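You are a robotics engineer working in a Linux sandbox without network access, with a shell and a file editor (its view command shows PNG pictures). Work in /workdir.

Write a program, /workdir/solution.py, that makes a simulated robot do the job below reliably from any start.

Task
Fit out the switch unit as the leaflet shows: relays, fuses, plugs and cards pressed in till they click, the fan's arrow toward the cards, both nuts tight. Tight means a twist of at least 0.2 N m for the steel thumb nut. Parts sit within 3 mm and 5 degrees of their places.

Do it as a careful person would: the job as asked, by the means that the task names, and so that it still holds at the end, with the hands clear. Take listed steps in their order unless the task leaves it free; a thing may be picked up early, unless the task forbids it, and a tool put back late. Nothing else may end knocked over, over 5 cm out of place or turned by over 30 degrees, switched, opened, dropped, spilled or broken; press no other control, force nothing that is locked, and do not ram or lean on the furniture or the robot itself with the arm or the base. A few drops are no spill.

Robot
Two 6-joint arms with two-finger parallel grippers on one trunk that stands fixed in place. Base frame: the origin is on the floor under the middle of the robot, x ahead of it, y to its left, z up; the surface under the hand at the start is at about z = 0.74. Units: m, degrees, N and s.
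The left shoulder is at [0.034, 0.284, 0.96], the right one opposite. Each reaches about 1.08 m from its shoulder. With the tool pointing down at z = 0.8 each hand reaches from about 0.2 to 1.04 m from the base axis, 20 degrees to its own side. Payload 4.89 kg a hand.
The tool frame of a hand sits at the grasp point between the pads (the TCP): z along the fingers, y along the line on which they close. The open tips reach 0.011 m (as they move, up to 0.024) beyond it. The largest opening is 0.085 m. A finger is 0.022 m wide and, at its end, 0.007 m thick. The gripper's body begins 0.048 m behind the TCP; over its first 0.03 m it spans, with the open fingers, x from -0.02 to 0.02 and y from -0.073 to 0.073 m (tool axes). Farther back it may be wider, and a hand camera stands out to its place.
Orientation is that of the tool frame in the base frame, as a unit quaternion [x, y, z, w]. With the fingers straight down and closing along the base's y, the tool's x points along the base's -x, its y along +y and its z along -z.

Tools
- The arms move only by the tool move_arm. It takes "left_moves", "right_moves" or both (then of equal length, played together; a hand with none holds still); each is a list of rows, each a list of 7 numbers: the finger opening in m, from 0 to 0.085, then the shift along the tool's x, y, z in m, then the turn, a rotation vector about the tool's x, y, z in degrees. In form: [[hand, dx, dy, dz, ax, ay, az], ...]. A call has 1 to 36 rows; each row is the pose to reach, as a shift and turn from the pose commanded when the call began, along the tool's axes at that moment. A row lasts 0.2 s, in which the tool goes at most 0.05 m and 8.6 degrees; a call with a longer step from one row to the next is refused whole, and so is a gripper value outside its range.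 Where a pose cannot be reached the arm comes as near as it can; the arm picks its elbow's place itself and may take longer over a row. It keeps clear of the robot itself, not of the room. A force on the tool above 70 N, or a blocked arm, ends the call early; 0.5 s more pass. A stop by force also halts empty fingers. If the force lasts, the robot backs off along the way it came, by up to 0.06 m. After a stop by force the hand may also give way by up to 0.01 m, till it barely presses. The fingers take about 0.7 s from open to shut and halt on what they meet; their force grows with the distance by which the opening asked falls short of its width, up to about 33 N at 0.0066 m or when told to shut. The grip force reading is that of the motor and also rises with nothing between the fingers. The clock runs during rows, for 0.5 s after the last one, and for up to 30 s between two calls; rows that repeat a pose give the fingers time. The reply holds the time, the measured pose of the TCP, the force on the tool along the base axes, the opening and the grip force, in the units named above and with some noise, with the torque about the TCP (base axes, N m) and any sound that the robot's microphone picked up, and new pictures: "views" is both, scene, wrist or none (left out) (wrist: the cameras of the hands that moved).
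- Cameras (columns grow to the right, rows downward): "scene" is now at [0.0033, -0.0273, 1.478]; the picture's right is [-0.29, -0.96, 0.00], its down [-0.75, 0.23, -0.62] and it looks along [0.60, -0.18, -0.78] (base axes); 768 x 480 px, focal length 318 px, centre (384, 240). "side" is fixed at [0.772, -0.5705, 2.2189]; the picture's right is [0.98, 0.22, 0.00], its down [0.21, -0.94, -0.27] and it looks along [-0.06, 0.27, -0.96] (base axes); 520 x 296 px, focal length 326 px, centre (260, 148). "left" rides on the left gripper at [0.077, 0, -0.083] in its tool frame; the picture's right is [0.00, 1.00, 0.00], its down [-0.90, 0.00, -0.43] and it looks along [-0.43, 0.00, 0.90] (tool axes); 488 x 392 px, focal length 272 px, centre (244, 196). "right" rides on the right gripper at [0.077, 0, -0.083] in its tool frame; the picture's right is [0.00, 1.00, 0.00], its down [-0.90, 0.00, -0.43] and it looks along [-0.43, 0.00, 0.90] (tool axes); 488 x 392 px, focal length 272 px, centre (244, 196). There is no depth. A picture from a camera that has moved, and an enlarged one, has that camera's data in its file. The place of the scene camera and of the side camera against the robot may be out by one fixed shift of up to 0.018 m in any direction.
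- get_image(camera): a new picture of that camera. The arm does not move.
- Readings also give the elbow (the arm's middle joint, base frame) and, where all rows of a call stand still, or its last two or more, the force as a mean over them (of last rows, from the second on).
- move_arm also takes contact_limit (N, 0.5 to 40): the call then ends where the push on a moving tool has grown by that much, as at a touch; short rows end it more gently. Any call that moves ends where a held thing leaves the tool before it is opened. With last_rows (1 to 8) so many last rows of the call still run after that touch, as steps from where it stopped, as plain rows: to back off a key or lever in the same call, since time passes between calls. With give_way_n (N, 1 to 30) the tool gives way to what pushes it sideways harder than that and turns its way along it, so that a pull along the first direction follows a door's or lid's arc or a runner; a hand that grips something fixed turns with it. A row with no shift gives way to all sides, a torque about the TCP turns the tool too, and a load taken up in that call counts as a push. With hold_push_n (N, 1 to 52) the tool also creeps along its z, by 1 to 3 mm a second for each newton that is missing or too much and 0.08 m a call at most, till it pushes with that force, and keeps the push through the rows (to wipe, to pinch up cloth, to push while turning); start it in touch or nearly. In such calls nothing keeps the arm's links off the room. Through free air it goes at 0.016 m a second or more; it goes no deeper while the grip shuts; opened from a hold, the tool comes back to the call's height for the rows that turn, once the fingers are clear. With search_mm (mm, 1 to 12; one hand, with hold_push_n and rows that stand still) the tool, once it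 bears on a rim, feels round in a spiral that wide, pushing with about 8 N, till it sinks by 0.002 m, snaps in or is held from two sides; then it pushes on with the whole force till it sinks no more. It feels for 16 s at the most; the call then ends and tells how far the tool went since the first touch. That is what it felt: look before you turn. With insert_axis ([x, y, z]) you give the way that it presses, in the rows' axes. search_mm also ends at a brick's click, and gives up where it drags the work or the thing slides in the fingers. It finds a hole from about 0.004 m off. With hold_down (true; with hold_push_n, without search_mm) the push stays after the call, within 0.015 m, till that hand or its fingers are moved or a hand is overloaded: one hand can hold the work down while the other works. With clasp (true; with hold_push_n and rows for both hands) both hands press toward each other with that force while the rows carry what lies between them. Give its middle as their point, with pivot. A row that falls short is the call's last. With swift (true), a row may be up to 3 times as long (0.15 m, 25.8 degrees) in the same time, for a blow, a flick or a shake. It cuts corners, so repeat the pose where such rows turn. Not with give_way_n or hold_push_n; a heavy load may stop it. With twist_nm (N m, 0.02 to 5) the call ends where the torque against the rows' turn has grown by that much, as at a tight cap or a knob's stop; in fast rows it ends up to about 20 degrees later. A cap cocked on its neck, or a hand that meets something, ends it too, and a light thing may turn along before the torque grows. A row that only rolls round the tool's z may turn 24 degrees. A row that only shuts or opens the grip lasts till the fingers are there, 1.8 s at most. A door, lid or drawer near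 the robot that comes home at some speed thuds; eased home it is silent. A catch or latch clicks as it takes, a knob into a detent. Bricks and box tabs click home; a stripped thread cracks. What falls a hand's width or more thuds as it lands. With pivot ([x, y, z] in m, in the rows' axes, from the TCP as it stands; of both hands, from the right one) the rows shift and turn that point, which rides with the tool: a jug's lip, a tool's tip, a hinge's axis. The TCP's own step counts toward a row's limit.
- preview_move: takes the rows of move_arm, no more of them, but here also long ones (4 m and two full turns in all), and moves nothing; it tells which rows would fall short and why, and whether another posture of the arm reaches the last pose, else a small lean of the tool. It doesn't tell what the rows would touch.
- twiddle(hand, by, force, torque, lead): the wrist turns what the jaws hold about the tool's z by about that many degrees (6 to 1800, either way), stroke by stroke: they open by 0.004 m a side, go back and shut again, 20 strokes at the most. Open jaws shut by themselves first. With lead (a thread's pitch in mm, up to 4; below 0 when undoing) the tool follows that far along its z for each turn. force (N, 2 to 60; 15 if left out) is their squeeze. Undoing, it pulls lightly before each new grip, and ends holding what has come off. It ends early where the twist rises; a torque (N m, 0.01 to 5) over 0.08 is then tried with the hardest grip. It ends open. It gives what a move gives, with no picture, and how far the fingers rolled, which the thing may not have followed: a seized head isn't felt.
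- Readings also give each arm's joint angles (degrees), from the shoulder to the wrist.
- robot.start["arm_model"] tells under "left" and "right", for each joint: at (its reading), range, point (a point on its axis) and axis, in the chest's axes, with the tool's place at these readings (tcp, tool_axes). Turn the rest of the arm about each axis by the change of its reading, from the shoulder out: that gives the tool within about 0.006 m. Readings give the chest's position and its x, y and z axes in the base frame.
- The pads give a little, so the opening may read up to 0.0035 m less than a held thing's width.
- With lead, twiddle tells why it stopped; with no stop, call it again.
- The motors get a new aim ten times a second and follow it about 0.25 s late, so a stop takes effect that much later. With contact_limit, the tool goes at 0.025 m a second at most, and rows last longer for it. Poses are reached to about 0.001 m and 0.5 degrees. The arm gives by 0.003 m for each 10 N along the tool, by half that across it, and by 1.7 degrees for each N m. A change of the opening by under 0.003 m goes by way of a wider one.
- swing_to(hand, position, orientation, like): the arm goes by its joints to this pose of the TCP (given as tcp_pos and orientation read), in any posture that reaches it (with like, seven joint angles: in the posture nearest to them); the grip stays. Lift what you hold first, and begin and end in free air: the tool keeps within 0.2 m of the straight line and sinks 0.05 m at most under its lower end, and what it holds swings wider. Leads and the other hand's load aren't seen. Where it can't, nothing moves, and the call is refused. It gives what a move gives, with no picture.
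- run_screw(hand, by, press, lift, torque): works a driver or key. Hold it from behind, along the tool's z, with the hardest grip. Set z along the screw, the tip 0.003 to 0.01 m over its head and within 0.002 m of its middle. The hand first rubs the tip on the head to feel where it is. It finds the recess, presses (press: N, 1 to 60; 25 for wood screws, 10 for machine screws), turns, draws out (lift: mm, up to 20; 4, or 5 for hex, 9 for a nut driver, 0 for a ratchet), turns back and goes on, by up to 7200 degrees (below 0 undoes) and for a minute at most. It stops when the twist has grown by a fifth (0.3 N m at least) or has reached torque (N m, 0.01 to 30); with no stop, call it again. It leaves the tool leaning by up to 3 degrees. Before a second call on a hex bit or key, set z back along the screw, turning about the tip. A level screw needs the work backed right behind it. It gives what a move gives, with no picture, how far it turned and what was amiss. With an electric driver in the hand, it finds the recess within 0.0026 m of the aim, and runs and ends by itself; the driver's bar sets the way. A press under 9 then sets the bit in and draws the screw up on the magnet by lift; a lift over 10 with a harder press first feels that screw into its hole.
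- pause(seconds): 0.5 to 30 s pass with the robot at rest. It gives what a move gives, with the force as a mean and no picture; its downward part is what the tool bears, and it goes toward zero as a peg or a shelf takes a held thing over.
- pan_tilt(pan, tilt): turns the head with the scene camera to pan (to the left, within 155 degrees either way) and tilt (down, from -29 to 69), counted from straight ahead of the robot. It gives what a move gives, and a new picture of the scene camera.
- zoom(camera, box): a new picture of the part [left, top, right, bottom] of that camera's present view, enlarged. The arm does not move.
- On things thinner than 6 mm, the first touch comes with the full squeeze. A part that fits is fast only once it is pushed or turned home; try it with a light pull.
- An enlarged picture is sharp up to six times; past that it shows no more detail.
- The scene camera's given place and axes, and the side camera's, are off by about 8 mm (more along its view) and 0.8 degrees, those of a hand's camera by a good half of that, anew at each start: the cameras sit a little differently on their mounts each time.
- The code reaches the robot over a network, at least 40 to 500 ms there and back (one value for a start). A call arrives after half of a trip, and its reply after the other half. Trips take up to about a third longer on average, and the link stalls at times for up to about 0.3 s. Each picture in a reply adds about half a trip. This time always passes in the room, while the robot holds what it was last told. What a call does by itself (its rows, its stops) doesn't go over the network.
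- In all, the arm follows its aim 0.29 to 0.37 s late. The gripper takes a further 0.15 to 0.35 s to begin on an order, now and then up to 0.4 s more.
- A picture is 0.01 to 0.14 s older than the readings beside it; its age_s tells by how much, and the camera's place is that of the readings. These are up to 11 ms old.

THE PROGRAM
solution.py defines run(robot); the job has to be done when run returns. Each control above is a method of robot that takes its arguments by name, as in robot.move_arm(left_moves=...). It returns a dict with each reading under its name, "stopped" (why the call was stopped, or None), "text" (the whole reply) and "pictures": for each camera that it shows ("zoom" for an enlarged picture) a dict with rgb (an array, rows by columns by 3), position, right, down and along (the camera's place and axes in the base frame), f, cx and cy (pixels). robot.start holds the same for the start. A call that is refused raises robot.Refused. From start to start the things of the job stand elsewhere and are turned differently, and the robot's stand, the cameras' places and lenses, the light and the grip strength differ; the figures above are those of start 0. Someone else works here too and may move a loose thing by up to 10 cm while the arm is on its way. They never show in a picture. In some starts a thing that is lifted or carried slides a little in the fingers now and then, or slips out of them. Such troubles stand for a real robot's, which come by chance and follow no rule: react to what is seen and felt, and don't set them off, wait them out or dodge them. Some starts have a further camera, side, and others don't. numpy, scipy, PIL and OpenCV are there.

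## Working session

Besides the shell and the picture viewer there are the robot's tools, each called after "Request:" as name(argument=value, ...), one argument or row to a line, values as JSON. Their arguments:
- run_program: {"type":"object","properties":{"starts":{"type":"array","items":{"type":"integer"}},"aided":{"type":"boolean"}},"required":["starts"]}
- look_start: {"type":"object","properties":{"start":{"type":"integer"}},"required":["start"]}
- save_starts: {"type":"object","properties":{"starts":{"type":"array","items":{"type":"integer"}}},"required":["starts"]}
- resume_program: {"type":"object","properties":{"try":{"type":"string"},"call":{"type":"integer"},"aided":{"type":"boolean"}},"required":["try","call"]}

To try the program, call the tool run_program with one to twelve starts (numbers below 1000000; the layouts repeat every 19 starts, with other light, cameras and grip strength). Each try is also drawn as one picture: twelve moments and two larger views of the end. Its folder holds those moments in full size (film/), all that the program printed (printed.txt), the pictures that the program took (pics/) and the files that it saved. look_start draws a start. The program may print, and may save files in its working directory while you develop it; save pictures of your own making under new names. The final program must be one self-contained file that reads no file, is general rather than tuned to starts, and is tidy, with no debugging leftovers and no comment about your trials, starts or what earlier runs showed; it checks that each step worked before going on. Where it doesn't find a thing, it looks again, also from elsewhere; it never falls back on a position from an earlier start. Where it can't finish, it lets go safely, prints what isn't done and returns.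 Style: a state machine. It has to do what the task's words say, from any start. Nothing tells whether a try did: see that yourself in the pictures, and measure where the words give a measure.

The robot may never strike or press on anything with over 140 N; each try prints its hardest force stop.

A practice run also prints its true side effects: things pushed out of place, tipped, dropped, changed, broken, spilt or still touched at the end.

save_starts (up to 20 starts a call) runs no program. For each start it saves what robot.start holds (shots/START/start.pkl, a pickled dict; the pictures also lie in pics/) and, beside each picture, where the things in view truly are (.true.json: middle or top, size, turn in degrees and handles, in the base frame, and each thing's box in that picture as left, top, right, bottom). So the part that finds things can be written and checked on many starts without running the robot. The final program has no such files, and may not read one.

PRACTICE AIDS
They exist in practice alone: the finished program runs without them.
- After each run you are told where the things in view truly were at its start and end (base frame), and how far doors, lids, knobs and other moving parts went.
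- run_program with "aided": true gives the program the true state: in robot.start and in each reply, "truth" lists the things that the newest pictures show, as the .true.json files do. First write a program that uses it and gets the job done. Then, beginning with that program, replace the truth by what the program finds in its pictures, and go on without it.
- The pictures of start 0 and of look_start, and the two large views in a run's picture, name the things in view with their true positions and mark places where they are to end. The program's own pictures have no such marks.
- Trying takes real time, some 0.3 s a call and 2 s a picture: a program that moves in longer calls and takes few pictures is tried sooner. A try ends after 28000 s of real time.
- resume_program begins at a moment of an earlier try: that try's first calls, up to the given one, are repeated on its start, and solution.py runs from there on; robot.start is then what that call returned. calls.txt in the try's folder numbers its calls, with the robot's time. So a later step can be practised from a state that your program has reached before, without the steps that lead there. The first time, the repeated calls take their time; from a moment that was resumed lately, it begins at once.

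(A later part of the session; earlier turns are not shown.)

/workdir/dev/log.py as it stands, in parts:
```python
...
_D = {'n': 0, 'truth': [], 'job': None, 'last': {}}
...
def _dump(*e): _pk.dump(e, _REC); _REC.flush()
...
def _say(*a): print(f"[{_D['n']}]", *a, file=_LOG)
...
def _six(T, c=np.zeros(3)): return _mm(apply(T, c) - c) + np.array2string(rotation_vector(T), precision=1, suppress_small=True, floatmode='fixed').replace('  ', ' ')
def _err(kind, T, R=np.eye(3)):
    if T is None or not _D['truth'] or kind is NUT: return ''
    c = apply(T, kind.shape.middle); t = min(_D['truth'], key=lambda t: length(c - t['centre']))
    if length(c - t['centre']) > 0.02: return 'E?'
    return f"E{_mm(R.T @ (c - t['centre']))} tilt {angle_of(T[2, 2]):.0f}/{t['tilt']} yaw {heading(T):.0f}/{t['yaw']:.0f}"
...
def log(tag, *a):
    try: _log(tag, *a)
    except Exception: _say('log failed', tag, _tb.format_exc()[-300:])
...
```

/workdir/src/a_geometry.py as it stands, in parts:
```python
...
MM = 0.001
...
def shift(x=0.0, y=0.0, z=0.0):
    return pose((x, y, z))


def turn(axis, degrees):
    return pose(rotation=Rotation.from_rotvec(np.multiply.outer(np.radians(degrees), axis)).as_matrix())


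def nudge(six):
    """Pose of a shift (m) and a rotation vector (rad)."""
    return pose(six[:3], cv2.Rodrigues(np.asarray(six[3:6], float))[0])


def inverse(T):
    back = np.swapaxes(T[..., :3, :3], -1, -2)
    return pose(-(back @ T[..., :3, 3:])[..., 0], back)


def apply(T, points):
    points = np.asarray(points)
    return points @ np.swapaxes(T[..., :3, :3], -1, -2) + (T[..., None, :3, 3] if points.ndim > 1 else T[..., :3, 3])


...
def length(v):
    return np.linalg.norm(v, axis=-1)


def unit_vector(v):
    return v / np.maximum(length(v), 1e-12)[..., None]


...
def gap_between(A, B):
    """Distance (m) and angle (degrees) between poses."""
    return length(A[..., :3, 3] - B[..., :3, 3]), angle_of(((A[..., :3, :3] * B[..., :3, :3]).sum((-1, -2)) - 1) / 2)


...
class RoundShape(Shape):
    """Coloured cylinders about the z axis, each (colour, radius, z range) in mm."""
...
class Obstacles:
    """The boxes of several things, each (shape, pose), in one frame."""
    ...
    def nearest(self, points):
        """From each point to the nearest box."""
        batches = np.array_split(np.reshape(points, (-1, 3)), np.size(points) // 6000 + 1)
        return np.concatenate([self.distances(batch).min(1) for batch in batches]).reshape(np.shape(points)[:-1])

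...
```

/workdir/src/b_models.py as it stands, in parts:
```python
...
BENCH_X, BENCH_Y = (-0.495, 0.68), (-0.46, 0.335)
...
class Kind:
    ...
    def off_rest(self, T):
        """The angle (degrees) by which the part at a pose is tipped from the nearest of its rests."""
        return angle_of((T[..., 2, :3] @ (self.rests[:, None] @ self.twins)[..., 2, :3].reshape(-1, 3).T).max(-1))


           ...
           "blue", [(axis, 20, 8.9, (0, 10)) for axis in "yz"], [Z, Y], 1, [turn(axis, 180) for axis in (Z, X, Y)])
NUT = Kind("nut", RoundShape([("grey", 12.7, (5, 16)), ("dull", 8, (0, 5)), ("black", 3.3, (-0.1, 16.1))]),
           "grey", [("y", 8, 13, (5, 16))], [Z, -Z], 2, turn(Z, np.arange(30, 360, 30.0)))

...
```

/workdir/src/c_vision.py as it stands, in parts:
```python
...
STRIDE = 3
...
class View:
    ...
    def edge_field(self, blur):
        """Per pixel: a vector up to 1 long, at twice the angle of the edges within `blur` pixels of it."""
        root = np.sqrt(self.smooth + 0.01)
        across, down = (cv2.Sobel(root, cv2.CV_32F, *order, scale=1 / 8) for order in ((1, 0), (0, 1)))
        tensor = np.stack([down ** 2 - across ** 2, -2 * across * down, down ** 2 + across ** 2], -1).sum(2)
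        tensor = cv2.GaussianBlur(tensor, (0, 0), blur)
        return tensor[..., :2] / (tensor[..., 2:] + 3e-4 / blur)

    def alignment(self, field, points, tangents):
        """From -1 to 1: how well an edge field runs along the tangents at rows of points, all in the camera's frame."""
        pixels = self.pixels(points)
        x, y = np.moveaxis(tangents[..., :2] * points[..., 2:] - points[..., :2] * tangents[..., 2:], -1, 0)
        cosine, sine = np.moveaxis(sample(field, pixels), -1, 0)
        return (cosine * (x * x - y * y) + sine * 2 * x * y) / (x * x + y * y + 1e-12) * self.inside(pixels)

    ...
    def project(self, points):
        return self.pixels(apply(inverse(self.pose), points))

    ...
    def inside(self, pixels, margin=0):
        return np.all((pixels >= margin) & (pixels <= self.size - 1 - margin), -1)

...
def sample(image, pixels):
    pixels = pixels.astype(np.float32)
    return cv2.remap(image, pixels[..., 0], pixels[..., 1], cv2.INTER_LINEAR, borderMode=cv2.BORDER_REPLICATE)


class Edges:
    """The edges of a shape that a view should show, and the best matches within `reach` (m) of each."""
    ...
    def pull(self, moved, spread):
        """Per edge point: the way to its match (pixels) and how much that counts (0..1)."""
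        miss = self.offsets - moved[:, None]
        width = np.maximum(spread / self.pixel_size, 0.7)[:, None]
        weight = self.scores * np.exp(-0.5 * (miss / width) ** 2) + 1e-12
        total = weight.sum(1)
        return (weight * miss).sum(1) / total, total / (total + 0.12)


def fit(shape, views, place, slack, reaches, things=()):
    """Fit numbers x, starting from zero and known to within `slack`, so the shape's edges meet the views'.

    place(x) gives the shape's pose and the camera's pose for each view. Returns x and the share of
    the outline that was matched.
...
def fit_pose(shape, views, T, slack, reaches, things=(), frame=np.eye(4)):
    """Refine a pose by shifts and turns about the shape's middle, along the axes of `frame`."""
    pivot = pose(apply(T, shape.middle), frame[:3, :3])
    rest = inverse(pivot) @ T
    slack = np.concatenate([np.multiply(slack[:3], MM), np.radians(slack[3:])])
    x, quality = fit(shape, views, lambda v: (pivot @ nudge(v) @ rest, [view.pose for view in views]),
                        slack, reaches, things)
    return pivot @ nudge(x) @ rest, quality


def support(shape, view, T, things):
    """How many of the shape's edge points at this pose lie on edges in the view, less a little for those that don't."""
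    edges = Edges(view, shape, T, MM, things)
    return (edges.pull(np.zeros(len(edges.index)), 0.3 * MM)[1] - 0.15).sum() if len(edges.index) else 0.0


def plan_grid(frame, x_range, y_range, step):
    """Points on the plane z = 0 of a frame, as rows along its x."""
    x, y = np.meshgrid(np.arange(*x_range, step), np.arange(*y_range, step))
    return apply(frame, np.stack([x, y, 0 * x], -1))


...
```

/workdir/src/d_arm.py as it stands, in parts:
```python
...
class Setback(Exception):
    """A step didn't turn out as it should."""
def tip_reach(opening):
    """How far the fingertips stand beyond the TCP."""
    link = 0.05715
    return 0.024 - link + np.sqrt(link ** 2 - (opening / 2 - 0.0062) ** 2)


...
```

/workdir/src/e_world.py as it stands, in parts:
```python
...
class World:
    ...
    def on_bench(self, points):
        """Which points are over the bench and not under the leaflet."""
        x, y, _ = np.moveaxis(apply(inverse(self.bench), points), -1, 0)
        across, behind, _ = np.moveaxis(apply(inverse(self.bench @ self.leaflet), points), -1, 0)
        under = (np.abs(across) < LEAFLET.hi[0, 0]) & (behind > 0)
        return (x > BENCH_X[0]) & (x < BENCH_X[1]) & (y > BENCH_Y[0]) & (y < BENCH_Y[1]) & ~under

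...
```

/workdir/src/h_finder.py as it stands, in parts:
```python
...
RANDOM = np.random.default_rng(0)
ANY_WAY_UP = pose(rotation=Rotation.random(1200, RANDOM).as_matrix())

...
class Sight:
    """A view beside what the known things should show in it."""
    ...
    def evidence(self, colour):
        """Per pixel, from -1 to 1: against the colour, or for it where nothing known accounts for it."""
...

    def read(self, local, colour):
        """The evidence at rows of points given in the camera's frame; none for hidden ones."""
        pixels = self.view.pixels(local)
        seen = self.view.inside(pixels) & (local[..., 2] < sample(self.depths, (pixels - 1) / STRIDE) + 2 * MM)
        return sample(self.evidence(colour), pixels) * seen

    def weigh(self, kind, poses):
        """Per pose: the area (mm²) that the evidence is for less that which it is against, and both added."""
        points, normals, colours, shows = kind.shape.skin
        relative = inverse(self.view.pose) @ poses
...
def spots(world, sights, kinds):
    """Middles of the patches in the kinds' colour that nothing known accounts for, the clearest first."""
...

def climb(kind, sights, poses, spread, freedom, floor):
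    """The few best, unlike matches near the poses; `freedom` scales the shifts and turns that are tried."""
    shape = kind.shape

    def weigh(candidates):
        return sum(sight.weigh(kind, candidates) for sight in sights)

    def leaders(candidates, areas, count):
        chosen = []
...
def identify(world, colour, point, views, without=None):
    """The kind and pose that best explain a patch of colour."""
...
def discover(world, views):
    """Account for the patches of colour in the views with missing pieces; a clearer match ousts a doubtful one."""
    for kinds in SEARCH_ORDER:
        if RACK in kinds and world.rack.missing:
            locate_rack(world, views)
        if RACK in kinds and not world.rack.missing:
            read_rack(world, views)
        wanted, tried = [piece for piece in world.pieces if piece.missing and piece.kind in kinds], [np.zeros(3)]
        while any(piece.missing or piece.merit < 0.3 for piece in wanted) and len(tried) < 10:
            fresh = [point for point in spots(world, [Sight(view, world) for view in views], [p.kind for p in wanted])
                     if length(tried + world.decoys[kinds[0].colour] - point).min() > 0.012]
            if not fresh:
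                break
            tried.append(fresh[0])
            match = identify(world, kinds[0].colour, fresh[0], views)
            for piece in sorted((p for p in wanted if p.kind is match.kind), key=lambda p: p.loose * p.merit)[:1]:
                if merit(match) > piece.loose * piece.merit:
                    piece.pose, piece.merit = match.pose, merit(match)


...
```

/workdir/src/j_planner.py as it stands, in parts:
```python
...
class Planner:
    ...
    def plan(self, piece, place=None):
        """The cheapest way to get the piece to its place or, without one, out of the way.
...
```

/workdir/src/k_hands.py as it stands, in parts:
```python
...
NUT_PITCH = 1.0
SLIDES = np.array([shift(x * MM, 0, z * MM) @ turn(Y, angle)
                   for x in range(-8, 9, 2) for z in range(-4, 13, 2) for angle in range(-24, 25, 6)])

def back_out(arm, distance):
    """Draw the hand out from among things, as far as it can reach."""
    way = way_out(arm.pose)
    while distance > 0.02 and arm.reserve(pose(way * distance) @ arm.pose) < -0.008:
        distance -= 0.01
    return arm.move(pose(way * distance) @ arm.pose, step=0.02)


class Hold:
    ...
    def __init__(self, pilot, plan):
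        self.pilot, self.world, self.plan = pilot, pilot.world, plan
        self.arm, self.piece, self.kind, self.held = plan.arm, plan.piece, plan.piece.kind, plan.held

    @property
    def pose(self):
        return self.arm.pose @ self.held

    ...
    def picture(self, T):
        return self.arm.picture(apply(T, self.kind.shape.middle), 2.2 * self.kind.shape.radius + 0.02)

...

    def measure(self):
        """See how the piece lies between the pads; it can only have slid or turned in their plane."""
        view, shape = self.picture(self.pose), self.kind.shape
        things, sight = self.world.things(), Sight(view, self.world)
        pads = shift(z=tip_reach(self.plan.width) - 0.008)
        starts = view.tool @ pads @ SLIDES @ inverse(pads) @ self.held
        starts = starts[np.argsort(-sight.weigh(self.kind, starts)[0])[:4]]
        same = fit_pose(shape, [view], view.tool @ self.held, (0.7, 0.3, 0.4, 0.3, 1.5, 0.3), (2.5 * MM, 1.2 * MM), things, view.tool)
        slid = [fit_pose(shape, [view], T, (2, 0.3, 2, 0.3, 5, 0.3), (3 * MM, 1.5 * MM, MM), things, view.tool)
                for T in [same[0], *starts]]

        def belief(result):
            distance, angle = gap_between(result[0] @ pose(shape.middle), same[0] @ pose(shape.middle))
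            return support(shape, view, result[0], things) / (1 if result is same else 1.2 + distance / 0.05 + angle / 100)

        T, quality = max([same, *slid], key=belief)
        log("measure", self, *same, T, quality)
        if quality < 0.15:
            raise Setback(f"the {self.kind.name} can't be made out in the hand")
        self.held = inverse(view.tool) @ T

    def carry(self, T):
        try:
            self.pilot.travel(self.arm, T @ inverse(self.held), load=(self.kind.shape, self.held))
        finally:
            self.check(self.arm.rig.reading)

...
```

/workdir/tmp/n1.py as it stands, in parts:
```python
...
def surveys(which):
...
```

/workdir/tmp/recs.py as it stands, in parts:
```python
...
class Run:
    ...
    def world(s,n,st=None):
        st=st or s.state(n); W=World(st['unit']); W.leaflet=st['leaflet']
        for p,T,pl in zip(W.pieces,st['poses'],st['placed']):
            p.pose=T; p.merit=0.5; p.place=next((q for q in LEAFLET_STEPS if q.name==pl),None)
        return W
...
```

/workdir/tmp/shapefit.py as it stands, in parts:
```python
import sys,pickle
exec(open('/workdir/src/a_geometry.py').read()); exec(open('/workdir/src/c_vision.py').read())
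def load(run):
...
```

```bash
cd /workdir; cat src/l_job.py dev/log.py dev/skip.py tmp/recs.py tmp/n1.py
```

```text
# ---------------------------------------------------------------- the job

MOST_SETBACKS = 10
# Ever wider searches for a missing part: the camera's distance, and the radius round where it was last seen.
SEARCHES = ((0.22, 0.15), (0.26, 0.35), (0.28, np.inf), (0.22, np.inf))


class Job:
    """The state machine. Each state is a method that returns the next state, or None at the end."""

    def __init__(self, robot):
        self.rig = Rig(robot)
        self.world = self.pilot = self.scout = self.planner = None
        self.place = self.piece = self.plan = self.hold = self.views = None
        self.setbacks, self.searches, self.presses = collections.Counter(), 0, 0
        self.clicked = self.checked = False

    def run(self):
        state = self.calibrate
        while state is not None:
            log("state", self, state)
            try:
                state = state()
            except Setback as setback:
                print(f"{self.step}: {setback}")
                log("setback", setback)
                self.setbacks[self.step] += 1
                state = self.recover if self.setbacks[self.step] <= MOST_SETBACKS else self.finish

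    @property
    def step(self):
        return self.place.name if self.place else "setting up"

    def undone(self):
        done = [piece.place.name for piece in self.world.parts if piece.place] if self.world else []
        return [place for place in LEAFLET_STEPS if place.name not in done]

    # -- looking

    def calibrate(self):
        unit, head_view = spot_unit(self.rig)
        self.world = World(unit)
        locate_leaflet(self.world, head_view)
        self.pilot = Pilot(self.rig, self.world)
        self.scout, self.planner = Scout(self.pilot), Planner(self.pilot)
        self.views = calibrate(self.pilot)
        return self.survey

    def survey(self):
        discover(self.world, self.views + list(self.scout.sweep(0.28, self.views)))
        self.views = None
        log("surveyed", self)
        return self.select

    def select(self):
        """Take up the leaflet's next step, with the nearest piece of the right kind."""
        if not self.undone():
            return self.finish if self.checked else self.review
        if self.place is not self.undone()[0]:
            self.place, self.searches, self.planner.failures = self.undone()[0], 0, []
        pieces = [piece for piece in self.world.parts if piece.kind is self.place.kind and piece.place is None]
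        seat = apply(self.world.unit @ self.place.seat, np.zeros(3))
        self.piece = min(pieces, key=lambda piece: length(piece.heart - seat) - piece.merit if piece.loose else 9)
        return self.inspect if self.piece.loose else self.search

    def search(self):
        near = self.piece.last_seen
        if near is None:
            self.searches = max(self.searches, 2)
        if self.searches >= len(SEARCHES):
            self.searches = 0
            self.world.decoys.clear()
            self.setbacks[self.step] += MOST_SETBACKS // 3
            raise Setback(f"the {self.piece.kind.name} is nowhere to be seen")
        distance, radius = SEARCHES[self.searches]
        self.searches += 1
        self.scout.refresh(distance, near, radius)
        return self.select

    def inspect(self):
        self.views = self.scout.inspect(self.piece)
        return self.choose_grip if self.views else self.select

    # -- handling

    def choose_grip(self):
        for_place = self.piece.kind is self.place.kind
        self.plan = self.planner.plan_among(self.piece, self.place) if for_place else self.planner.plan(self.piece)
        log("plan", self)
        if self.plan.arm is None:
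            raise Setback(f"no grip reaches the {self.piece.kind.name}")
        if self.plan.piece is not self.piece:
            self.piece = self.plan.piece
            return self.inspect
        return self.grip

    def grip(self):
        self.hold = Hold(self.pilot, self.plan)
        self.planner.failures.append((self.plan.arm, self.plan.tool))
        self.hold.take(self.views)
        self.planner.failures.pop()
        self.searches = 0
        self.hold.measure()
        return self.insert if self.plan.rest is None else self.set_down

    def set_down(self):
        """Put the piece on the bench: as planned, or else on the rest that it is nearest to."""
        hold, kind, rest = self.hold, self.piece.kind, self.plan.rest
        if rest is None:
            rests = steady_rests(kind, self.world.level)
            rest = rests[lean(rests @ inverse(hold.held)).argmin()]
        hold.set_down(self.planner.free_spot(self.plan, rest, hold.held, self.place if kind is self.place.kind else None))
        return self.select

    def insert(self):
        hold, place, clicks = self.hold, self.place, self.rig.clicks
        seat, opening = self.planner.fitting(self.plan, place, hold.held)
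        if seat is None:
            raise Setback(f"the {place.kind.name} sits badly in the hand")
        for _ in range(2):
            if hold.start_nut(place, seat) if place.kind is NUT else hold.insert(place, seat):
                break
            hold.check(back_out(hold.arm, place.depth + 0.015 + seat[2, 3] - hold.pose[2, 3]))
        else:
            raise Setback(f"the {place.kind.name} won't go in")
        hold.release(0.036 if place.kind is NUT else opening)
        self.piece.pose, self.piece.place = seat, place
        self.clicked, self.presses = self.rig.clicks > clicks, 0
        if place.kind is NUT:
            return self.tighten
        back_out(hold.arm, HOVER)
        return self.verify

    def tighten(self):
        self.clicked = tighten(self.pilot.active)
        back_out(self.pilot.active, HOVER)
        return self.verify

    def press(self):
        clicks = self.rig.clicks
        press(self.pilot, *self.planner.pressing(self.piece), 34 if self.piece.place.clicks else 12)
        self.clicked, self.presses = self.clicked or self.rig.clicks > clicks, self.presses + 1
        return self.verify

    # -- checking

    def verify(self):
        """See that the piece sits in its place; press it if it is proud, or hasn't been heard to click."""
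        piece, place = self.piece, self.piece.place
        proud = self.scout.standing(piece)
        if proud is not None and proud < HOME and (self.clicked or self.presses or not place.clicks):
            return self.select
        if proud is not None and self.presses < 2 and piece.kind is not NUT:
            return self.press
        piece.place = None
        raise Setback(f"the {piece.kind.name} doesn't sit in its place")

    def review(self):
        """Look at every fitted part once more, and closely at any that seems to have left its place."""
        self.checked = True
        views = list(self.scout.sweep(0.22, near=self.world.unit[:3, 3], radius=0.19))
        for piece in self.world.parts:
            if not shown(self.world, piece, views) and self.scout.standing(piece) is None:
                print(f"{piece.place.name}: the {piece.kind.name} has left its place")
                piece.lose(piece.heart)
        return self.select

    # -- troubles and the end

    def recover(self):
        """Get the hand clear and empty, then carry on from what there is to see."""
        arm = self.pilot.active if self.pilot else None
        if arm is None or self.place is None:
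            return self.calibrate if self.views is None or arm is None else self.survey
        holding = self.piece.held and self.hold.firm
        if self.piece.held and not holding:
            self.piece.lose(arm.pose[:3, 3] * (1, 1, 0) + Z * self.world.level)
        elif not holding and arm.opening == 0 and arm.width > 2 * MM:
            arm.set_fingers(arm.width + 0.008)
        back_out(arm, HOVER)
        if holding:
            return self.set_down
        if self.piece.loose:
            self.scout.refresh(0.22, self.piece.heart, 0.13)
        return self.select

    def finish(self):
        """Let go of what is held, take the hands clear and tell what is left to do."""
        for step in (self.let_go, lambda: self.pilot and self.pilot.park()):
            try:
                step()
            except Setback as setback:
                print(f"finishing: {setback}")
        left = [place.name for place in self.undone()]
        print("not done: " + ", ".join(left) if left else "the unit is fitted out")

    def let_go(self):
        if self.piece and self.piece.held and self.hold.firm:
            self.set_down()


def run(robot):
    Job(robot).run()

import pickle as _pk, time as _tm, resource as _rs, traceback as _tb
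_job_run = run
_D = {'n': 0, 'truth': [], 'job': None, 'last': {}}
_LOG = open('log.txt', 'w', buffering=1); _REC = open('rec.pks', 'wb')
def _pack(r):
    r = dict(r); r['pictures'] = {c: {**p, 'rgb': cv2.imencode('.png', np.asarray(p['rgb']))[1]} for c, p in r.get('pictures', {}).items()}
    return r
def _dump(*e): _pk.dump(e, _REC); _REC.flush()
class _Rec:
    def __init__(s, robot):
        s._r = robot; s.start = robot.start; s.Refused = robot.Refused; _dump('start', {}, _pack(robot.start))
    def __getattr__(s, name):
        def f(**k):
            r = getattr(s._r, name)(**k); _D['n'] += 1; _dump(name, k, _pack(r))
            if r.get('truth'): _D['truth'] = r['truth']
            if 'left_tcp_pos' in r:
                _D['last'] = r
                notes = [f"{a}: {str(b)[:110]}" for a, b in r.items() if 'reach' in a or a == 'heard' or a == 'stops so far' and b != _D.get('stops')]
                _D['stops'] = r.get('stops so far')
                if r.get('stopped') and not any(w in r['stopped'] for w in ('as much as was asked', 'sank and bears')): notes.append(r['stopped'][:130])
                if notes: _say('  !', name, '; '.join(notes))
            return r
        return f
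def _say(*a): print(f"[{_D['n']}]", *a, file=_LOG)
def _mm(v): return np.array2string(np.asarray(v) * 1000, precision=1, suppress_small=True, floatmode='fixed').replace('  ', ' ')
def _six(T, c=np.zeros(3)): return _mm(apply(T, c) - c) + np.array2string(rotation_vector(T), precision=1, suppress_small=True, floatmode='fixed').replace('  ', ' ')
def _err(kind, T, R=np.eye(3)):
    if T is None or not _D['truth'] or kind is NUT: return ''
    c = apply(T, kind.shape.middle); t = min(_D['truth'], key=lambda t: length(c - t['centre']))
    if length(c - t['centre']) > 0.02: return 'E?'
    return f"E{_mm(R.T @ (c - t['centre']))} tilt {angle_of(T[2, 2]):.0f}/{t['tilt']} yaw {heading(T):.0f}/{t['yaw']:.0f}"
def _world(job):
    W = job.world
    return dict(unit=W.unit, leaflet=W.leaflet, poses=[p.pose for p in W.pieces], placed=[p.place and p.place.name for p in W.pieces],
                cal={a.name: (a.camera_error, a.gains) for a in job.rig.arms})
def log(tag, *a):
    try: _log(tag, *a)
    except Exception: _say('log failed', tag, _tb.format_exc()[-300:])
def _log(tag, *a):
    job, last = _D['job'], _D['last']
    if tag == 'state':
        job = _D['job'] = a[0]; name = a[1].__name__
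        if name in ('inspect', 'search', 'recover', 'review', 'finish', 'survey', 'press'):
            _say(name.upper(), job.place and job.place.name, job.piece and job.piece.kind.name, f"t={job.rig.reading['time_s']} cpu={_tm.process_time():.0f} mem={_rs.getrusage(0).ru_maxrss // 1000}")
        if job.world: _dump('log', 'state', dict(n=_D['n'], state=name, piece=job.piece and job.world.pieces.index(job.piece), place=job.place and job.place.name, **_world(job)))
    elif tag == 'setback': _say('SETBACK', a[0])
    elif tag == 'surveyed': _say('unit', _mm(job.world.unit[:3, 3]), f'{heading(job.world.unit):.2f}', 'missing', [p.kind.name for p in job.world.pieces if p.missing])
    elif tag == 'inspect':
        p, m = a
        _say('  seen', m.kind and f"{m.kind.name} p{m.purity:.2f} q{m.quality:.2f} off {m.kind.off_rest(m.pose):.0f} at {_mm(apply(inverse(job.world.bench), apply(m.pose, m.kind.heart)))} {_err(m.kind, m.pose)}")
    elif tag == 'plan':
        p = job.plan
        _say('  plan', p.piece.kind.name, p.arm and f"{p.cost:.1f} {p.arm.name} lean {lean(p.tool):.0f} w {p.width * 1000:.0f}+{(p.opening - p.width) * 1000:.0f} skew {gap_between(p.tool @ p.held, p.piece.pose)[1]:.0f} {'' if p.rest is None else 'REGRIP'}")
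    elif tag == 'hover':
        p, T, q, pur = a; c = p.kind.shape.middle
        _say(f'  hover q{q:.2f} p{pur:.2f} d{_mm(apply(T, c) - apply(p.pose, c))}')
    elif tag == 'gripped': _say(f"  gripped w {a[0].arm.width * 1000:.1f} F{a[0].arm.read('force')} held-plan {_mm((a[0].held - a[0].plan.held)[:3, 3])}")
    elif tag == 'measure':
        h, same, q, slid, r = a; tool = h.arm.pose; c = apply(h.held, h.kind.shape.middle); d = lambda T: _six(inverse(tool) @ T @ inverse(h.held), c)
        _say(f'  measure same q{q:.2f} {d(same)} {'' if slid is same else f'SLID q{r:.2f} {d(slid)}'} prior {_err(h.kind, h.pose, tool[:3, :3])}')
        _dump('log', 'measure', dict(n=_D['n'], piece=job.world.pieces.index(h.piece), held=h.held, width=h.plan.width, **_world(job)))
    elif tag in ('lined up', 'lowered', 'searched', 'pressed', 'spun', 'pulled'):
        h, seat = a; _say(f"  {tag} {_six(inverse(seat) @ h.pose)} F{h.arm.read('force')} w {h.arm.width * 1000:.1f} t={last['time_s']}")
    elif tag == 'twiddled': _say('  twiddled', _mm(apply(inverse(job.world.unit), a[0].pose[:3, 3])), a[1].get('fingers rolled'), f"t={last['time_s']}")
    elif tag in ('touched', 'tip pressed'): _say(f"  {tag} {_mm((a[0].pose - a[1])[:3, 3])} F{a[0].read('force')}")
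    elif tag == 'standing':
        p, off, T, q, views = a
        _say(f"  standing n{len(views)} {_mm(off)} a{gap_between(T, p.pose)[1]:.1f} q{q:.2f} {_err(p.kind, p.pose)}")
    elif tag == '  shown':
        if a[2] < 0.3: _say(tag, *a)
    elif isinstance(a[0], np.ndarray) and len(a) == 4:
        m = a[1]
        if job.place is not None and job.views is None: _say('    found', tag, _mm(apply(inverse(job.world.bench), a[0])), m.kind and f"{m.kind.name} p{m.purity:.2f} q{m.quality:.2f}")
    else: _say(tag, *a)
def run(robot):
    try: _job_run(_Rec(robot))
    except Exception: _say(_tb.format_exc()); raise
    finally: _say('END', f"t={_D['last'].get('time_s')} cpu={_tm.process_time():.0f} mem={_rs.getrusage(0).ru_maxrss // 1000}")

_run2 = run
def run(robot):
    skip = _SKIP[int(abs(robot.start['left_tcp_pos'][0]) * 1e4 + abs(robot.start['right_tcp_pos'][1]) * 1e4 + .5) % len(_SKIP)]
    undone = Job.undone
    Job.undone = lambda self: [p for p in undone(self) if p.name not in [q.name for q in LEAFLET_STEPS[:skip]]]
    Job.review = Job.finish
    _say('skip', skip)
    _run2(robot)
import pickle,glob,sys,os
for _f in sorted(glob.glob('/workdir/src/[a-z]_*.py')): exec(open(_f).read())
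class _R:
    def __init__(s,start): s.start=start
def load(run):
    d=f'/workdir/runs/{run}'
    if not os.path.isdir(d): d=glob.glob(d+'*')[0]
    L=pickle.load(open(d+'/rec.pkl','rb'))
    for n,k,r in L:
        for p in r.get('pictures',{}).values(): p['rgb']=cv2.imdecode(p['rgb'],1)
    return L
def view_of(L,i,E=None,cal=None):
    rig=Rig(_R(L[0][2]))
    for n,k,r in L[:i+1]:
        if 'left_tcp_pos' in r: rig.reading=r
    n,k,r=L[i]; cam=k.get('camera','scene'); p=r['pictures'].get('zoom',r['pictures'].get(cam))
    if cam in('left','right'):
        a=getattr(rig,cam)
        if E is not None: a.camera_error=E
        if cal is not None: a.camera_error,a.gains=cal[cam]
        return a.view(p)
    return View(p)
def draw(view,shape,T,things=(),im=None):
    im=view.rgb[:,:,::-1].copy() if im is None else im; e=Edges(view,shape,T,0.001,things)
    if len(e.index):
        m,w=e.pull(np.zeros(len(e.index)),0.0003)
        for p,ww in zip(e.start,w): cv2.circle(im,tuple(np.round(p*16).astype(int)),12,(0,255,0) if ww>0.5 else (255,0,255),-1,cv2.LINE_AA,4)
    return im
def sheet(ims,cols,out='/workdir/tmp/a.png',sc=1):
    H=max(i.shape[0] for i in ims); W=max(i.shape[1] for i in ims)
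    ims=[np.pad(i,((0,H-i.shape[0]),(0,W-i.shape[1]),(0,0))) for i in ims]
    while len(ims)%cols: ims.append(ims[0]*0)
    cv2.imwrite(out,cv2.resize(np.vstack([np.hstack(ims[i:i+cols]) for i in range(0,len(ims),cols)]),None,fx=sc,fy=sc,interpolation=cv2.INTER_AREA))
class Replay:
    Refused=type('Refused',(Exception,),{})
    def __init__(s,L): s.L=L; s.start=L[0][2]; s.i=0
    def __getattr__(s,name):
        def f(**k):
            s.i+=1; n,kk,r=s.L[s.i]; assert n==name,(s.i,n,name); return r
        return f
def survey_of(run):
    L=load(run); C=pickle.load(open(glob.glob(f'/workdir/runs/{run}/cal.pkl')[0],'rb'))
    idx=[i for i,(n,k,r) in enumerate(L) if n=='get_image' and k['camera']!='scene']
    idx=[i for i in idx if L[i+1 if i+1<len(L) else i-1][0]!='get_image']
    return L,C,[view_of(L,i,cal=C['cal']) for i in idx]
def truth_of(L):
    T={}
    for n,k,r in L:
        tr=r.get('truth') or []
        if isinstance(tr,dict): tr=[t for v in tr.values() for t in (v['things'] if isinstance(v,dict) else v)]
        for t in tr: T[(t['name'],tuple(np.round(t['centre'],2)))]=t
    return list(T.values())
def outline(im,view,shape,T,col,f=lambda u:u):
    for c in shape.corners:
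        if apply(inverse(view.pose)@T,c)[:,2].min()<0.02: continue
        u=f(view.project(apply(T,c)))
        for i in range(8):
            for b in (1,2,4):
                if not i&b: cv2.line(im,tuple((u[i]*16).astype(int)),tuple((u[i|b]*16).astype(int)),col,1,cv2.LINE_AA,4)
def crop(view,point,field,things=(),n=200):
    u=view.project(point); h=field/2*view.f/apply(inverse(view.pose),point)[2]; k=n/2/h
    im=cv2.warpAffine(view.rgb[:,:,::-1],np.array([[k,0,n/2-k*u[0]],[0,k,n/2-k*u[1]]]),(n,n),flags=cv2.INTER_CUBIC)
    for shape,T in things:
        if length(apply(T,shape.middle)-point)<field*0.7: outline(im,view,shape,T,(255,0,255),lambda p:(p-u)*k+n/2)
    return im

def world_of(L,C):
    head=[view_of(L,i) for i,(n,k,r) in enumerate(L[:6]) if n=='get_image' and k['camera']=='scene'][0]
    U=find_board(head,0.7702); U2,q=fit_pose(UNIT,[head],U,(15,15,15,0.7,0.7,1),(0.008,0.005,0.003))
    head.pose=C['unit']@inverse(U2)@head.pose; W=World(C['unit']); locate_leaflet(W,head); return W
def error_of(kind,T,truth):
    c=apply(T,kind.shape.middle); t=min(truth,key=lambda t:length(c-t['centre'])); e=(c-t['centre'])*1000
    if length(e)>25: return None
    tilt=angle_of(T[2,2]); dy=wrap((heading(T)-t['yaw'])*(2 if kind is FILTER else len(kind.twins[:2])))/len(kind.twins[:2])
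    return t['name'],e,tilt-t['tilt'],dy if t['tilt']<5 else 0,t['tilt']
def log(*a): pass

# ---- new format
class Run:
    def __init__(s,run):
        d=f'/workdir/runs/{run}'; s.calls=[]; s.logs=[]
        with open(d+'/rec.pks','rb') as f:
            while True:
                try: e=pickle.load(f)
                except (EOFError,pickle.UnpicklingError): break
                (s.logs if e[0]=='log' else s.calls).append(e)
        s.start=s.reply(0)
    def reply(s,n):
        r=dict(s.calls[n][2]); r['pictures']={c:{**p,'rgb':cv2.imdecode(p['rgb'],1)} for c,p in r.get('pictures',{}).items()}; return r
    def state(s,n): return [e[2] for e in s.logs if e[2]['n']<=n][-1]
    def rig(s,n):
        rig=Rig(_R(s.start))
        for _,k,r in s.calls[:n+1]:
            if 'left_tcp_pos' in r: rig.reading=r
        st=[e[2] for e in s.logs if e[2]['n']<=max(n,30)][-1]
        for a in rig.arms: a.camera_error,a.gains=st['cal'][a.name]
        return rig
    def view(s,n):
        cam=s.calls[n][1].get('camera','scene'); r=s.reply(n); p=r['pictures'].get('zoom',r['pictures'].get(cam))
        return getattr(s.rig(n),cam).view(p) if cam in('left','right') else View(p)
    def world(s,n,st=None):
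        st=st or s.state(n); W=World(st['unit']); W.leaflet=st['leaflet']
        for p,T,pl in zip(W.pieces,st['poses'],st['placed']):
            p.pose=T; p.merit=0.5; p.place=next((q for q in LEAFLET_STEPS if q.name==pl),None)
        return W
    def truth(s,n):
        return [r['truth'] for _,k,r in s.calls[:n+1] if r.get('truth')][-1]
    def pics(s,a=0,b=10**6): return [i for i,(n,k,r) in enumerate(s.calls) if a<=i<=b and i and r.get('pictures')]
    def show(s,n,held=None,kind=None):
        v=s.view(n); im=v.rgb[:,:,::-1].copy(); W=s.world(n)
        for shape,T in W.things()[2:]: outline(im,v,shape,T,(255,0,255))
        cv2.putText(im,str(n),(4,16),0,0.6,(0,0,255),2); return im
exec(open('/workdir/tmp/recs.py').read())
import time
def surveys(which):
    for run in sorted(os.listdir('/workdir/runs')):
        if run[:3] not in which: continue
        if run[:3] in ('011','012'):
            if not os.path.exists(f'/workdir/runs/{run}/cal.pkl'): continue
            L,C,views=survey_of(run); yield run,world_of(L,C),views,truth_of(L)
        else:
            R=Run(run); st=[e[2] for e in R.logs if e[2].get('state')=='select'][0]
            idx=[i for i in R.pics(4,st['n']) if R.calls[i][0]=='get_image' and R.calls[i][1]['camera']!='scene' and R.calls[i+1][0]!='get_image']
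            W=R.world(0,st)
            for p in W.pieces: p.pose=None; p.merit=0
            yield run,W,[R.view(i) for i in idx],truth_of(R.calls[:st['n']+1])
if __name__=='__main__':
  out={}
  for run,W,views,truth in surveys(sys.argv[1:]):
    t=time.process_time()
    grid=plan_grid(W.bench@shift(z=0.016),BENCH_X,BENCH_Y,0.002).astype(np.float32)
    ring=turn(Z,np.arange(0,360,22.5)); S=[]
    for v in views:
        loc=apply(inverse(v.pose).astype(np.float32),grid); u=v.pixels(loc)
        ok=v.inside(u,12)&(loc[...,2]<0.42)&(grid[...,0]>-9); 
        if ok.sum()==0: continue
        ok[ok]=v.unhidden(grid[ok],W.things())
        if ok.sum()==0: continue
        R_=v.pose[:3,:3]; f=v.edge_field(1.0); s=np.full((2,)+ok.shape,np.nan,np.float32)
        for j,r in enumerate((12.7,3.3)):
            P=loc[ok][:,None]+(ring[:,:3,0]*r*MM@R_).astype(np.float32); T=(ring[:,:3,1]@R_).astype(np.float32)
            s[j][ok]=np.concatenate([v.alignment(f,P[i:i+30000],T).mean(1) for i in range(0,len(P),30000)])
        S.append(s)
    S=np.array(S); n=np.isfinite(S[:,0]).sum(0); m=np.nansum(S,0)/(n+0.5); sc=m[0]+0.5*m[1]; res=[]
    for k in range(4):
        i=np.unravel_index(sc.argmax(),sc.shape); b=apply(inverse(W.bench),grid[i])*1000
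        res.append(f'({b[0]:.0f},{b[1]:.0f}) n{n[i]} {m[0][i]:.2f}/{m[1][i]:.2f}'); sc[length(grid-grid[i])<0.02]=-1
    print(run[:3],run[9:],' '.join(res),round(time.process_time()-t,1),flush=True)
```

```bash
cd /workdir; python3 - <<'EOF'
import re
p='src/h_finder.py'; s=open(p).read()
s+='''

# ---------------------------------------------------------------- finding a part between the pads

def slides_near(count, spread):
    """Random slides in the plane of the pads, spread by so many mm across, degrees, and mm along."""
    steps = RANDOM.normal(size=(count, 3)) * (RANDOM.random((count, 3)) < 0.7) * spread
    return pose(steps * (MM, 0, MM)) @ turn(Y, steps[:, 1])


def likely_slides(kind, sight, edges, pads, expected, down):
    """The few unlike slides that best bring a held part's edges and colours onto those in the view."""
    view, rest = sight.view, inverse(pads) @ expected
    slides = pose(np.outer(np.arange(0, 34, 1.5), down * MM))[:, None] @ [np.eye(4), *slides_near(89, (3, 8, 3))]
    points, tangents = (rows[edges.index].astype(np.float32) for rows in kind.shape.edges)
    weights = 0.3 + np.abs(edges.normals[:, 1])
    area = sight.weigh(kind, expected[None])[1, 0] + 30
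    for blur, count, spread in ((1.2, 16, 1.5), (0.6, 6, 0.6), (0.4, 4, 0)):
        slides = slides.reshape(-1, 4, 4)
        relative = (inverse(view.pose) @ pads @ slides @ rest).astype(np.float32)
        along = view.alignment(view.edge_field(blur * MM * view.f / 0.13), apply(relative, points),
                               tangents @ relative[:, :3, :3].swapaxes(1, 2))
        scores = (along @ weights / weights.sum() + 0.25 * sight.weigh(kind, pads @ slides @ rest)[0] / area
                  - 0.002 * gap_between(slides, np.eye(4))[1])
        chosen = []
        for i in np.argsort(-scores)[:400]:
            distance, angle = gap_between(slides[chosen], slides[i])
            if len(chosen) < count and not np.any((distance < 2 * MM) & (angle < 4)):
                chosen.append(i)
        slides = slides[chosen, None] @ [np.eye(4), *slides_near(40, np.multiply((1, 2, 1), spread))]
    return slides[:, 0]


def held_pose(kind, view, world, held, width, trust):
    """A held part's pose in the tool frame, and the share of its edges that were found.

    It can only have slid or turned in the plane of the pads, and most likely slides down. `trust`
    (0 to 1) is how firmly it is taken to be where `held` has it.
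    """
    shape, things, sight = kind.shape, world.things(), Sight(view, world)
    pads, expected = view.tool @ shift(z=tip_reach(width) - 0.008), view.tool @ held
    down = unit_vector(-pads[2, :3] * (1, 0, 1))
    edges = Edges(view, shape, expected, MM, things)
    if len(edges.index) < 5:
        return held, 0.0
    same = fit_pose(shape, [view], expected, (0.7, 0.3, 0.4, 0.3, 1.2, 0.3), (2.5 * MM, 1.2 * MM), things, view.tool)
    slid = [fit_pose(shape, [view], pads @ slide @ inverse(pads) @ expected, (1, 0.3, 1, 0.3, 2, 0.3), (1.5 * MM, MM),
                     things, view.tool) for slide in likely_slides(kind, sight, edges, pads, expected, down)]
    area = sight.weigh(kind, expected[None])[1, 0] + 30

    def belief(result):
        T = result[0]
        slide = inverse(pads) @ T @ inverse(expected) @ pads
        unlikely = 0.04 + 30 * length(np.cross(slide[:3, 3], down)) + 0.012 * gap_between(slide, np.eye(4))[1]
        return (Edges(view, shape, T, MM, things).support() / (0.1 + np.abs(edges.normals[:, 1])).sum()
                + 0.1 * sight.weigh(kind, T[None])[0, 0] / area - trust * unlikely * (result is not same))

    T, quality = max([same, *slid], key=belief)
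    log("held", same, T, quality)
    return inverse(view.tool) @ T, quality
'''
open(p,'w').write(s)
p='src/c_vision.py'; s=open(p).read()
a=s.index('def support('); b=s.index('def plan_grid')
s=s[:a]+s[b:]
s=s.replace('''        return (weight * miss).sum(1) / total, total / (total + 0.12)
''','''        return (weight * miss).sum(1) / total, total / (total + 0.12)

    def support(self):
        """The edge points that lie on edges in the view against those that don't; level edges count most."""
        found = self.pull(np.zeros(len(self.index)), 0.3 * MM)[1] if len(self.index) else np.zeros(0)
        return 0.1 * (found - 0.15).sum() + (found - 0.3) @ np.abs(self.normals[:, 1])
''')
s=s.replace('''    x, quality = fit(shape, views, lambda v: (pivot @ nudge(v) @ rest, [view.pose for view in views]),
                        slack, reaches, things)''','''    x, quality = fit(shape, views, lambda v: (pivot @ nudge(v) @ rest, [view.pose for view in views]), slack, reaches, things)''')
open(p,'w').write(s)
p='src/k_hands.py'; s=open(p).read()
a=s.index('SLIDES = '); b=s.index('\n\ndef back_out')
s=s[:a]+s[b:]
a=s.index('    def measure(self):'); b=s.index('    def carry(')
s=s[:a]+'''    def measure(self):
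        """See how the piece lies between the pads."""
        held, quality = held_pose(self.kind, self.picture(self.pose), self.world, self.held, self.plan.width, self.trust)
        log("measure", self, held, quality)
        if quality < 0.15:
            raise Setback(f"the {self.kind.name} can't be made out in the hand")
        self.held = held

'''+s[b:]
s=s.replace('''plan.piece.kind, plan.held
''','''plan.piece.kind, plan.held
        self.trust = 1.0
''')
open(p,'w').write(s)
p='dev/log.py'; s=open(p).read()
a=s.index("    elif tag == 'measure':"); b=s.index("        _dump('log', 'measure'")
s=s[:a]+'''    elif tag == 'held': _D['slid'] = a[1] is not a[0][0]; _D['sameq'] = a[0][1]
    elif tag == 'measure':
        h, held, q = a; tool = h.arm.pose; c = apply(h.held, h.kind.shape.middle)
        _say(f"  measure {f'SLID (same q{_D['sameq']:.2f}) ' if _D.get('slid') else ''}q{q:.2f} {_six(held @ inverse(h.held), c)} now {_err(h.kind, tool @ held, tool[:3, :3])}")
'''+s[b:]
open(p,'w').write(s)
EOF
cat tmp/m3.py | head -40; ls runs | tail -30
```

```text
exec(open('/workdir/tmp/recs.py').read())
O=sum((pickle.load(open(f'/workdir/tmp/M{i}.pkl','rb')) for i in (0,1)),[])
K={p.kind.name:p.kind for p in LEAFLET_STEPS}
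print('time',np.mean([o[6] for o in O]))
def choose(res,P):
    def sc(i):
        H,q,w,n,wy,ny,net,tot,along,side,ang=res[i]
        s=P[0]*(w-0.15*n)+(wy-P[1]*ny)
        base=P[0]*res[0][3]+res[0][5]
        return s/base+P[2]*net-(i>0)*(P[3]+P[4]*side+P[5]*abs(ang)+P[6]*abs(along))
    return max(range(len(res)),key=sc)
def ev(P,show=False):
    tab=collections.defaultdict(list)
    for run,n,name,c,held,res,t,tool,d in O:
        H=res[choose(res,P)][0]; k=K[name]
        if (run,n) in (('013_start20',203),('013_start11',218)): c='none'
        if c=='real':
            if show and d is not None: print(run[4:],n,name,(d*1000).round(),'->',((apply(H,k.shape.middle)-apply(held,k.shape.middle))*1000).round(),rotation_vector(H@inverse(held))[1].round())
            continue
        e=(inverse(held)@H)[:3,3]*1000; e0=(inverse(held)@res[0][0])[:3,3]*1000 if c=='none' else 0
        tab[name.split()[-1],c].append(length(e[:2])>2.5 or abs(e[2])>3 or (c=='none' and choose(res,P)>0 and length((e-e0)[:2])>1))
    if show:
        for kind in dict.fromkeys(k for k,_ in tab): print(kind,' '.join(f"{c}:{sum(tab[kind,c])}/{len(tab[kind,c])}" for c in('none','d4','d7','d14','r10')))
    return sum(sum(v)*(12 if c=='none' else 0.5 if c=='r10' else 1) for (k,c),v in tab.items())
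P=[0.3,0.15,0.1,0.05,0.01,0.005,0.001]; best=ev(P); print(best)
for it in range(2):
  for i,vals in enumerate([(0.1,0.3,0.6,1),(0,0.15,0.3),(0,0.1,0.2,0.4,0.6),(0.02,0.04,0.06,0.09),(0.01,0.02,0.03,0.045),(0.002,0.005,0.008,0.012,0.016),(0,0.001,0.003,0.006)]):
    for v in vals:
        Q=list(P); Q[i]=v; s=ev(Q)
        if s<best: best,P=s,Q
print(P,ev(P,True))
for o in O:
    if (o[0],o[1])==('013_start20',203): print(np.array([r[1:] for r in o[5]]).round(2))
011_start6
011_start8
012_start19
012_start20
012_start22
012_start23
012_start24
012_start25
012_start26
012_start28
012_start30
012_start31
012_start33
012_start34
013_start11
013_start17
013_start20
013_start4
014_start0
014_start1
014_start10
014_start11
014_start12
014_start13
014_start2
014_start3
014_start4
014_start6
014_start7
014_start8
```

```bash
cd /workdir; python3 - <<'EOF'
p='src/h_finder.py'; s=open(p).read()
s=s.replace('''    def read(self, local, colour):
        """The evidence at rows of points given in the camera's frame; none for hidden ones."""
        pixels = self.view.pixels(local)
        seen = self.view.inside(pixels) & (local[..., 2] < sample(self.depths, (pixels - 1) / STRIDE) + 2 * MM)
        return sample(self.evidence(colour), pixels) * seen

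    def weigh(self, kind, poses):
        """Per pose: the area (mm²) that the evidence is for less that which it is against, and both added."""
''','''    def shows(self, local):
        """Which points, in rows and in the camera's frame, are in the picture and not hidden."""
        pixels = self.view.pixels(local)
        return self.view.inside(pixels) & (local[..., 2] < sample(self.depths, (pixels - 1) / STRIDE) + 2 * MM)

    def read(self, local, colour):
        """The evidence at rows of points in the camera's frame; none for hidden ones."""
        return sample(self.evidence(colour), self.view.pixels(local)) * self.shows(local)

    @functools.cached_property
    def field(self):
        return self.view.edge_field(max(1.0, self.view.f / 300))

    def weigh_rings(self, poses):
        """Steel has no colour to go by: a nut is weighed by how well the rim and the hole of its top lie on edges."""
        relative = (inverse(self.view.pose) @ poses).astype(np.float32)
        local = apply(relative, NUT_RINGS[:, :3, 3])
        along = self.view.alignment(self.field, local, NUT_RINGS[:, :3, 1] @ relative[:, :3, :3].swapaxes(1, 2))
        areas = 12.0 * self.shows(local) * (local[..., 2] < 0.42)
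        return np.array([((along - 0.2) * areas).sum(1) / 0.4, areas.sum(1)])

    def weigh(self, kind, poses):
        """Per pose: the area (mm²) that the evidence is for less that which it is against, and both added."""
        if kind is NUT:
            return self.weigh_rings(poses)
''')
s=s.replace('''def climb(''','''def nut_spots(world, sights):
    """The places on the free bench where a nut would fit the edges best, the clearest first."""
    points = plan_grid(world.bench, BENCH_X, BENCH_Y, 2.5 * MM).reshape(-1, 3)
    points = points[world.on_bench(points)]
    net, total = np.zeros((2, len(points)))
    for sight in sights:
        near = np.flatnonzero(sight.view.inside(sight.view.project(points)) & (length(points - sight.view.pose[:3, 3]) < 0.5))
        for some in np.array_split(near, len(near) // 5000 + 1) if len(near) else ():
            net[some], total[some] = sight.weigh_rings(pose(points[some])) + (net[some], total[some])
    purity, obstacles, found = net / (total + 150), Obstacles(world.things()), []
    while purity.max() > 0.12 and len(found) < 6:
        point = points[purity.argmax()]
        purity[length(points - point) < 0.015] = 0
        if obstacles.nearest(point + Z * 0.008) > 0.008:
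            found.append(point + NUT.heart)
    return found


def climb(''')
s=s.replace('''ANY_WAY_UP =''','''NUT_RINGS = np.concatenate([turn(Z, np.arange(count) * 360 / count) @ shift(radius * MM, 0, 16 * MM)
                            for radius, count in ((12.7, 16), (3.3, 8))]).astype(np.float32)
ANY_WAY_UP =''')
s=s.replace('''            fresh = [point for point in spots(world, [Sight(view, world) for view in views], [p.kind for p in wanted])
                     if length(tried + world.decoys[kinds[0].colour] - point).min() > 0.012]
''','''            sights = [Sight(view, world) for view in views]
            found = nut_spots(world, sights) if NUT in kinds else spots(world, sights, [piece.kind for piece in wanted])
            fresh = [point for point in found if length(tried + world.decoys[kinds[0].colour] - point).min() > 0.012]
''')
open(p,'w').write(s)
p='src/b_models.py'; s=open(p).read()
s=s.replace('''           "grey", [("y", 8, 13, (5, 16))], [Z, -Z], 2,''','''           "steel", [("y", 8, 13, (5, 16))], [Z], 1,''').replace('RoundShape([("grey", 12.7, (5, 16))','RoundShape([("steel", 12.7, (5, 16))')
open(p,'w').write(s)
EOF
cat > tmp/n2.py <<'EOF'
__name__='x'
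exec(open('/workdir/tmp/n1.py').read())
for run,W,views,truth in surveys(sys.argv[1:]):
    t=time.process_time()
    discover(W,views); t1=time.process_time()
    nuts=[p for p in W.parts if p.kind is NUT]
    res=[p.loose and f"{(apply(inverse(W.bench),p.heart)*1000).round()} m{p.merit:.2f} off{NUT.off_rest(p.pose):.0f}" for p in nuts]
    for p in nuts: p.pose=None
    S=[Sight(v,W) for v in views]; sp=nut_spots(W,S); t2=time.process_time()
    ms=[identify(W,'steel',q,views) for q in sp[:4]]
    bad=[]
    for p in W.pieces:
        if p.kind is NUT: continue
        if p.missing: bad.append('MISS '+p.kind.name)
    print(run[:3],run[9:],res,' '.join(f"p{m.purity:.2f}q{m.quality:.2f}" for m in ms),bad,round(t1-t),round(t2-t1,1),flush=True)
EOF
export OMP_NUM_THREADS=1 OPENBLAS_NUM_THREADS=1
(timeout 560 python3 tmp/n2.py 014 > tmp/o1.txt 2>&1 &) ; timeout 560 python3 tmp/n2.py 012 013 > tmp/o2.txt 2>&1; cat tmp/o1.txt tmp/o2.txt
```

```text
014 0 ['[ 254. -165.   11.] m0.66 off0', '[ 317. -171.   11.] m0.50 off0'] p1.00q0.66 p0.80q0.62 p0.00q0.00 p0.41q0.33 [] 27 2.8
014 1 ['[ 305. -166.   11.] m0.56 off0', '[ 438. -168.   11.] m0.39 off0'] p0.89q0.64 p0.67q0.60 [] 28 3.2
014 10 ['[ 322. -207.   11.] m0.52 off0', '[231. -36.  11.] m0.54 off0'] p0.89q0.58 p0.90q0.60 p0.00q0.00 [] 30 3.0
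014 11 ['[212. -78.  11.] m1.00 off0', '[390. 249.  11.] m0.81 off0'] p1.43q0.69 p1.25q0.65 p0.00q0.00 p0.00q0.17 [] 35 4.1
014 12 ['[201.  46.  11.] m0.82 off0', '[ 355. -132.   11.] m0.76 off0'] p1.23q0.67 p1.14q0.66 p0.00q0.00 [] 37 2.7
014 13 ['[ 414. -105.   11.] m0.62 off0', '[ 145. -179.   11.] m0.69 off0'] p1.00q0.62 p1.10q0.63 p0.00q0.00 ['MISS short plug'] 31 3.0
014 2 ['[ 143. -193.   11.] m0.97 off0', '[ 223. -273.   11.] m0.41 off0'] p1.44q0.68 p0.70q0.59 [] 33 2.4
014 3 ['[344. 137.  11.] m0.66 off0', '[ 269. -274.   11.] m0.43 off0'] p1.10q0.60 p0.67q0.65 p0.00q0.00 p0.00q0.00 ['MISS medium plug'] 30 2.7
014 4 ['[ 288. -152.   11.] m0.76 off0', '[ 122. -112.   11.] m0.90 off0'] p1.15q0.67 p1.26q0.71 p0.00q0.00 p0.00q0.00 [] 33 3.6
014 6 ['[485.  62.  11.] m0.56 off0', '[ 463. -236.   11.] m0.45 off0'] p0.92q0.61 p0.80q0.56 [] 34 2.9
014 7 ['[490.  54.  11.] m0.85 off0', '[ 341. -195.   11.] m0.75 off0'] p1.29q0.66 p1.11q0.68 p0.00q0.00 p0.00q0.00 ['MISS long plug', 'MISS medium plug', 'MISS yellow card', 'MISS purple card'] 41 2.7
014 8 ['[ 303. -214.   11.] m0.72 off0', '[ 314. -131.   11.] m0.44 off0'] p1.05q0.68 p0.70q0.64 [] 32 3.5
012 19 ['[ 254. -164.   11.] m1.05 off0', '[ 317. -170.   11.] m0.88 off0'] p1.50q0.70 p1.30q0.68 p0.00q0.00 p0.00q0.00 ['MISS short plug', 'MISS medium plug'] 26 2.9
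012 20 ['[ 438. -168.   11.] m0.91 off0', '[ 305. -166.   11.] m0.63 off0'] p1.53q0.59 p0.93q0.67 p0.00q0.00 p0.00q0.00 [] 26 2.8
012 22 ['[344. 138.  11.] m0.85 off0', '[ 269. -275.   11.] m0.58 off0'] p1.20q0.71 p0.89q0.67 p0.21q0.20 p0.00q0.00 [] 32 3.0
012 23 ['[ 287. -152.   11.] m0.47 off0', '[ 121. -112.   11.] m0.66 off0'] p0.82q0.57 p0.95q0.69 p0.00q0.00 p0.23q0.29 [] 36 3.8
012 24 ['[ 245. -123.   11.] m1.02 off0', '[197. -60.  11.] m0.81 off0'] p1.41q0.72 p1.14q0.70 p0.00q0.00 [] 33 2.8
012 26 ['[491.  53.  11.] m0.82 off0', '[ 341. -196.   11.] m0.74 off0'] p1.20q0.68 p1.14q0.65 p0.00q0.00 p0.00q0.00 [] 31 2.4
012 28 ['[ 128. -294.   11.] m0.89 off0', '[302. -91.  11.] m0.64 off0'] p1.25q0.71 p1.09q0.58 p0.00q0.00 [] 26 2.7
012 31 ['[201.  46.  11.] m0.91 off0', '[ 355. -132.   11.] m0.51 off0'] p1.29q0.70 p0.92q0.56 p0.00q0.00 p0.00q0.00 [] 29 2.9
012 33 ['[ 143. -117.   11.] m0.81 off0', '[ 274. -109.   11.] m0.63 off0'] p1.17q0.69 p0.97q0.64 p0.00q0.00 [] 31 3.8
013 11 ['[212. -78.  11.] m1.11 off0', '[390. 249.  11.] m0.62 off0'] p1.55q0.71 p1.00q0.62 [] 33 3.1
013 17 ['[ 249. -187.   11.] m0.86 off0', '[288. -75.  11.] m0.81 off0'] p1.21q0.71 p1.11q0.73 p0.65q0.59 p0.00q0.00 [] 31 3.2
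013 20 ['[ 438. -168.   11.] m0.86 off0', '[ 305. -167.   11.] m0.77 off0'] p1.49q0.58 p1.12q0.69 [] 29 3.3
013 4 ['[ 288. -153.   11.] m0.77 off0', '[ 121. -113.   11.] m0.72 off0'] p1.23q0.63 p1.04q0.69 p0.00q0.00 p0.00q0.00 [] 34 3.8
```

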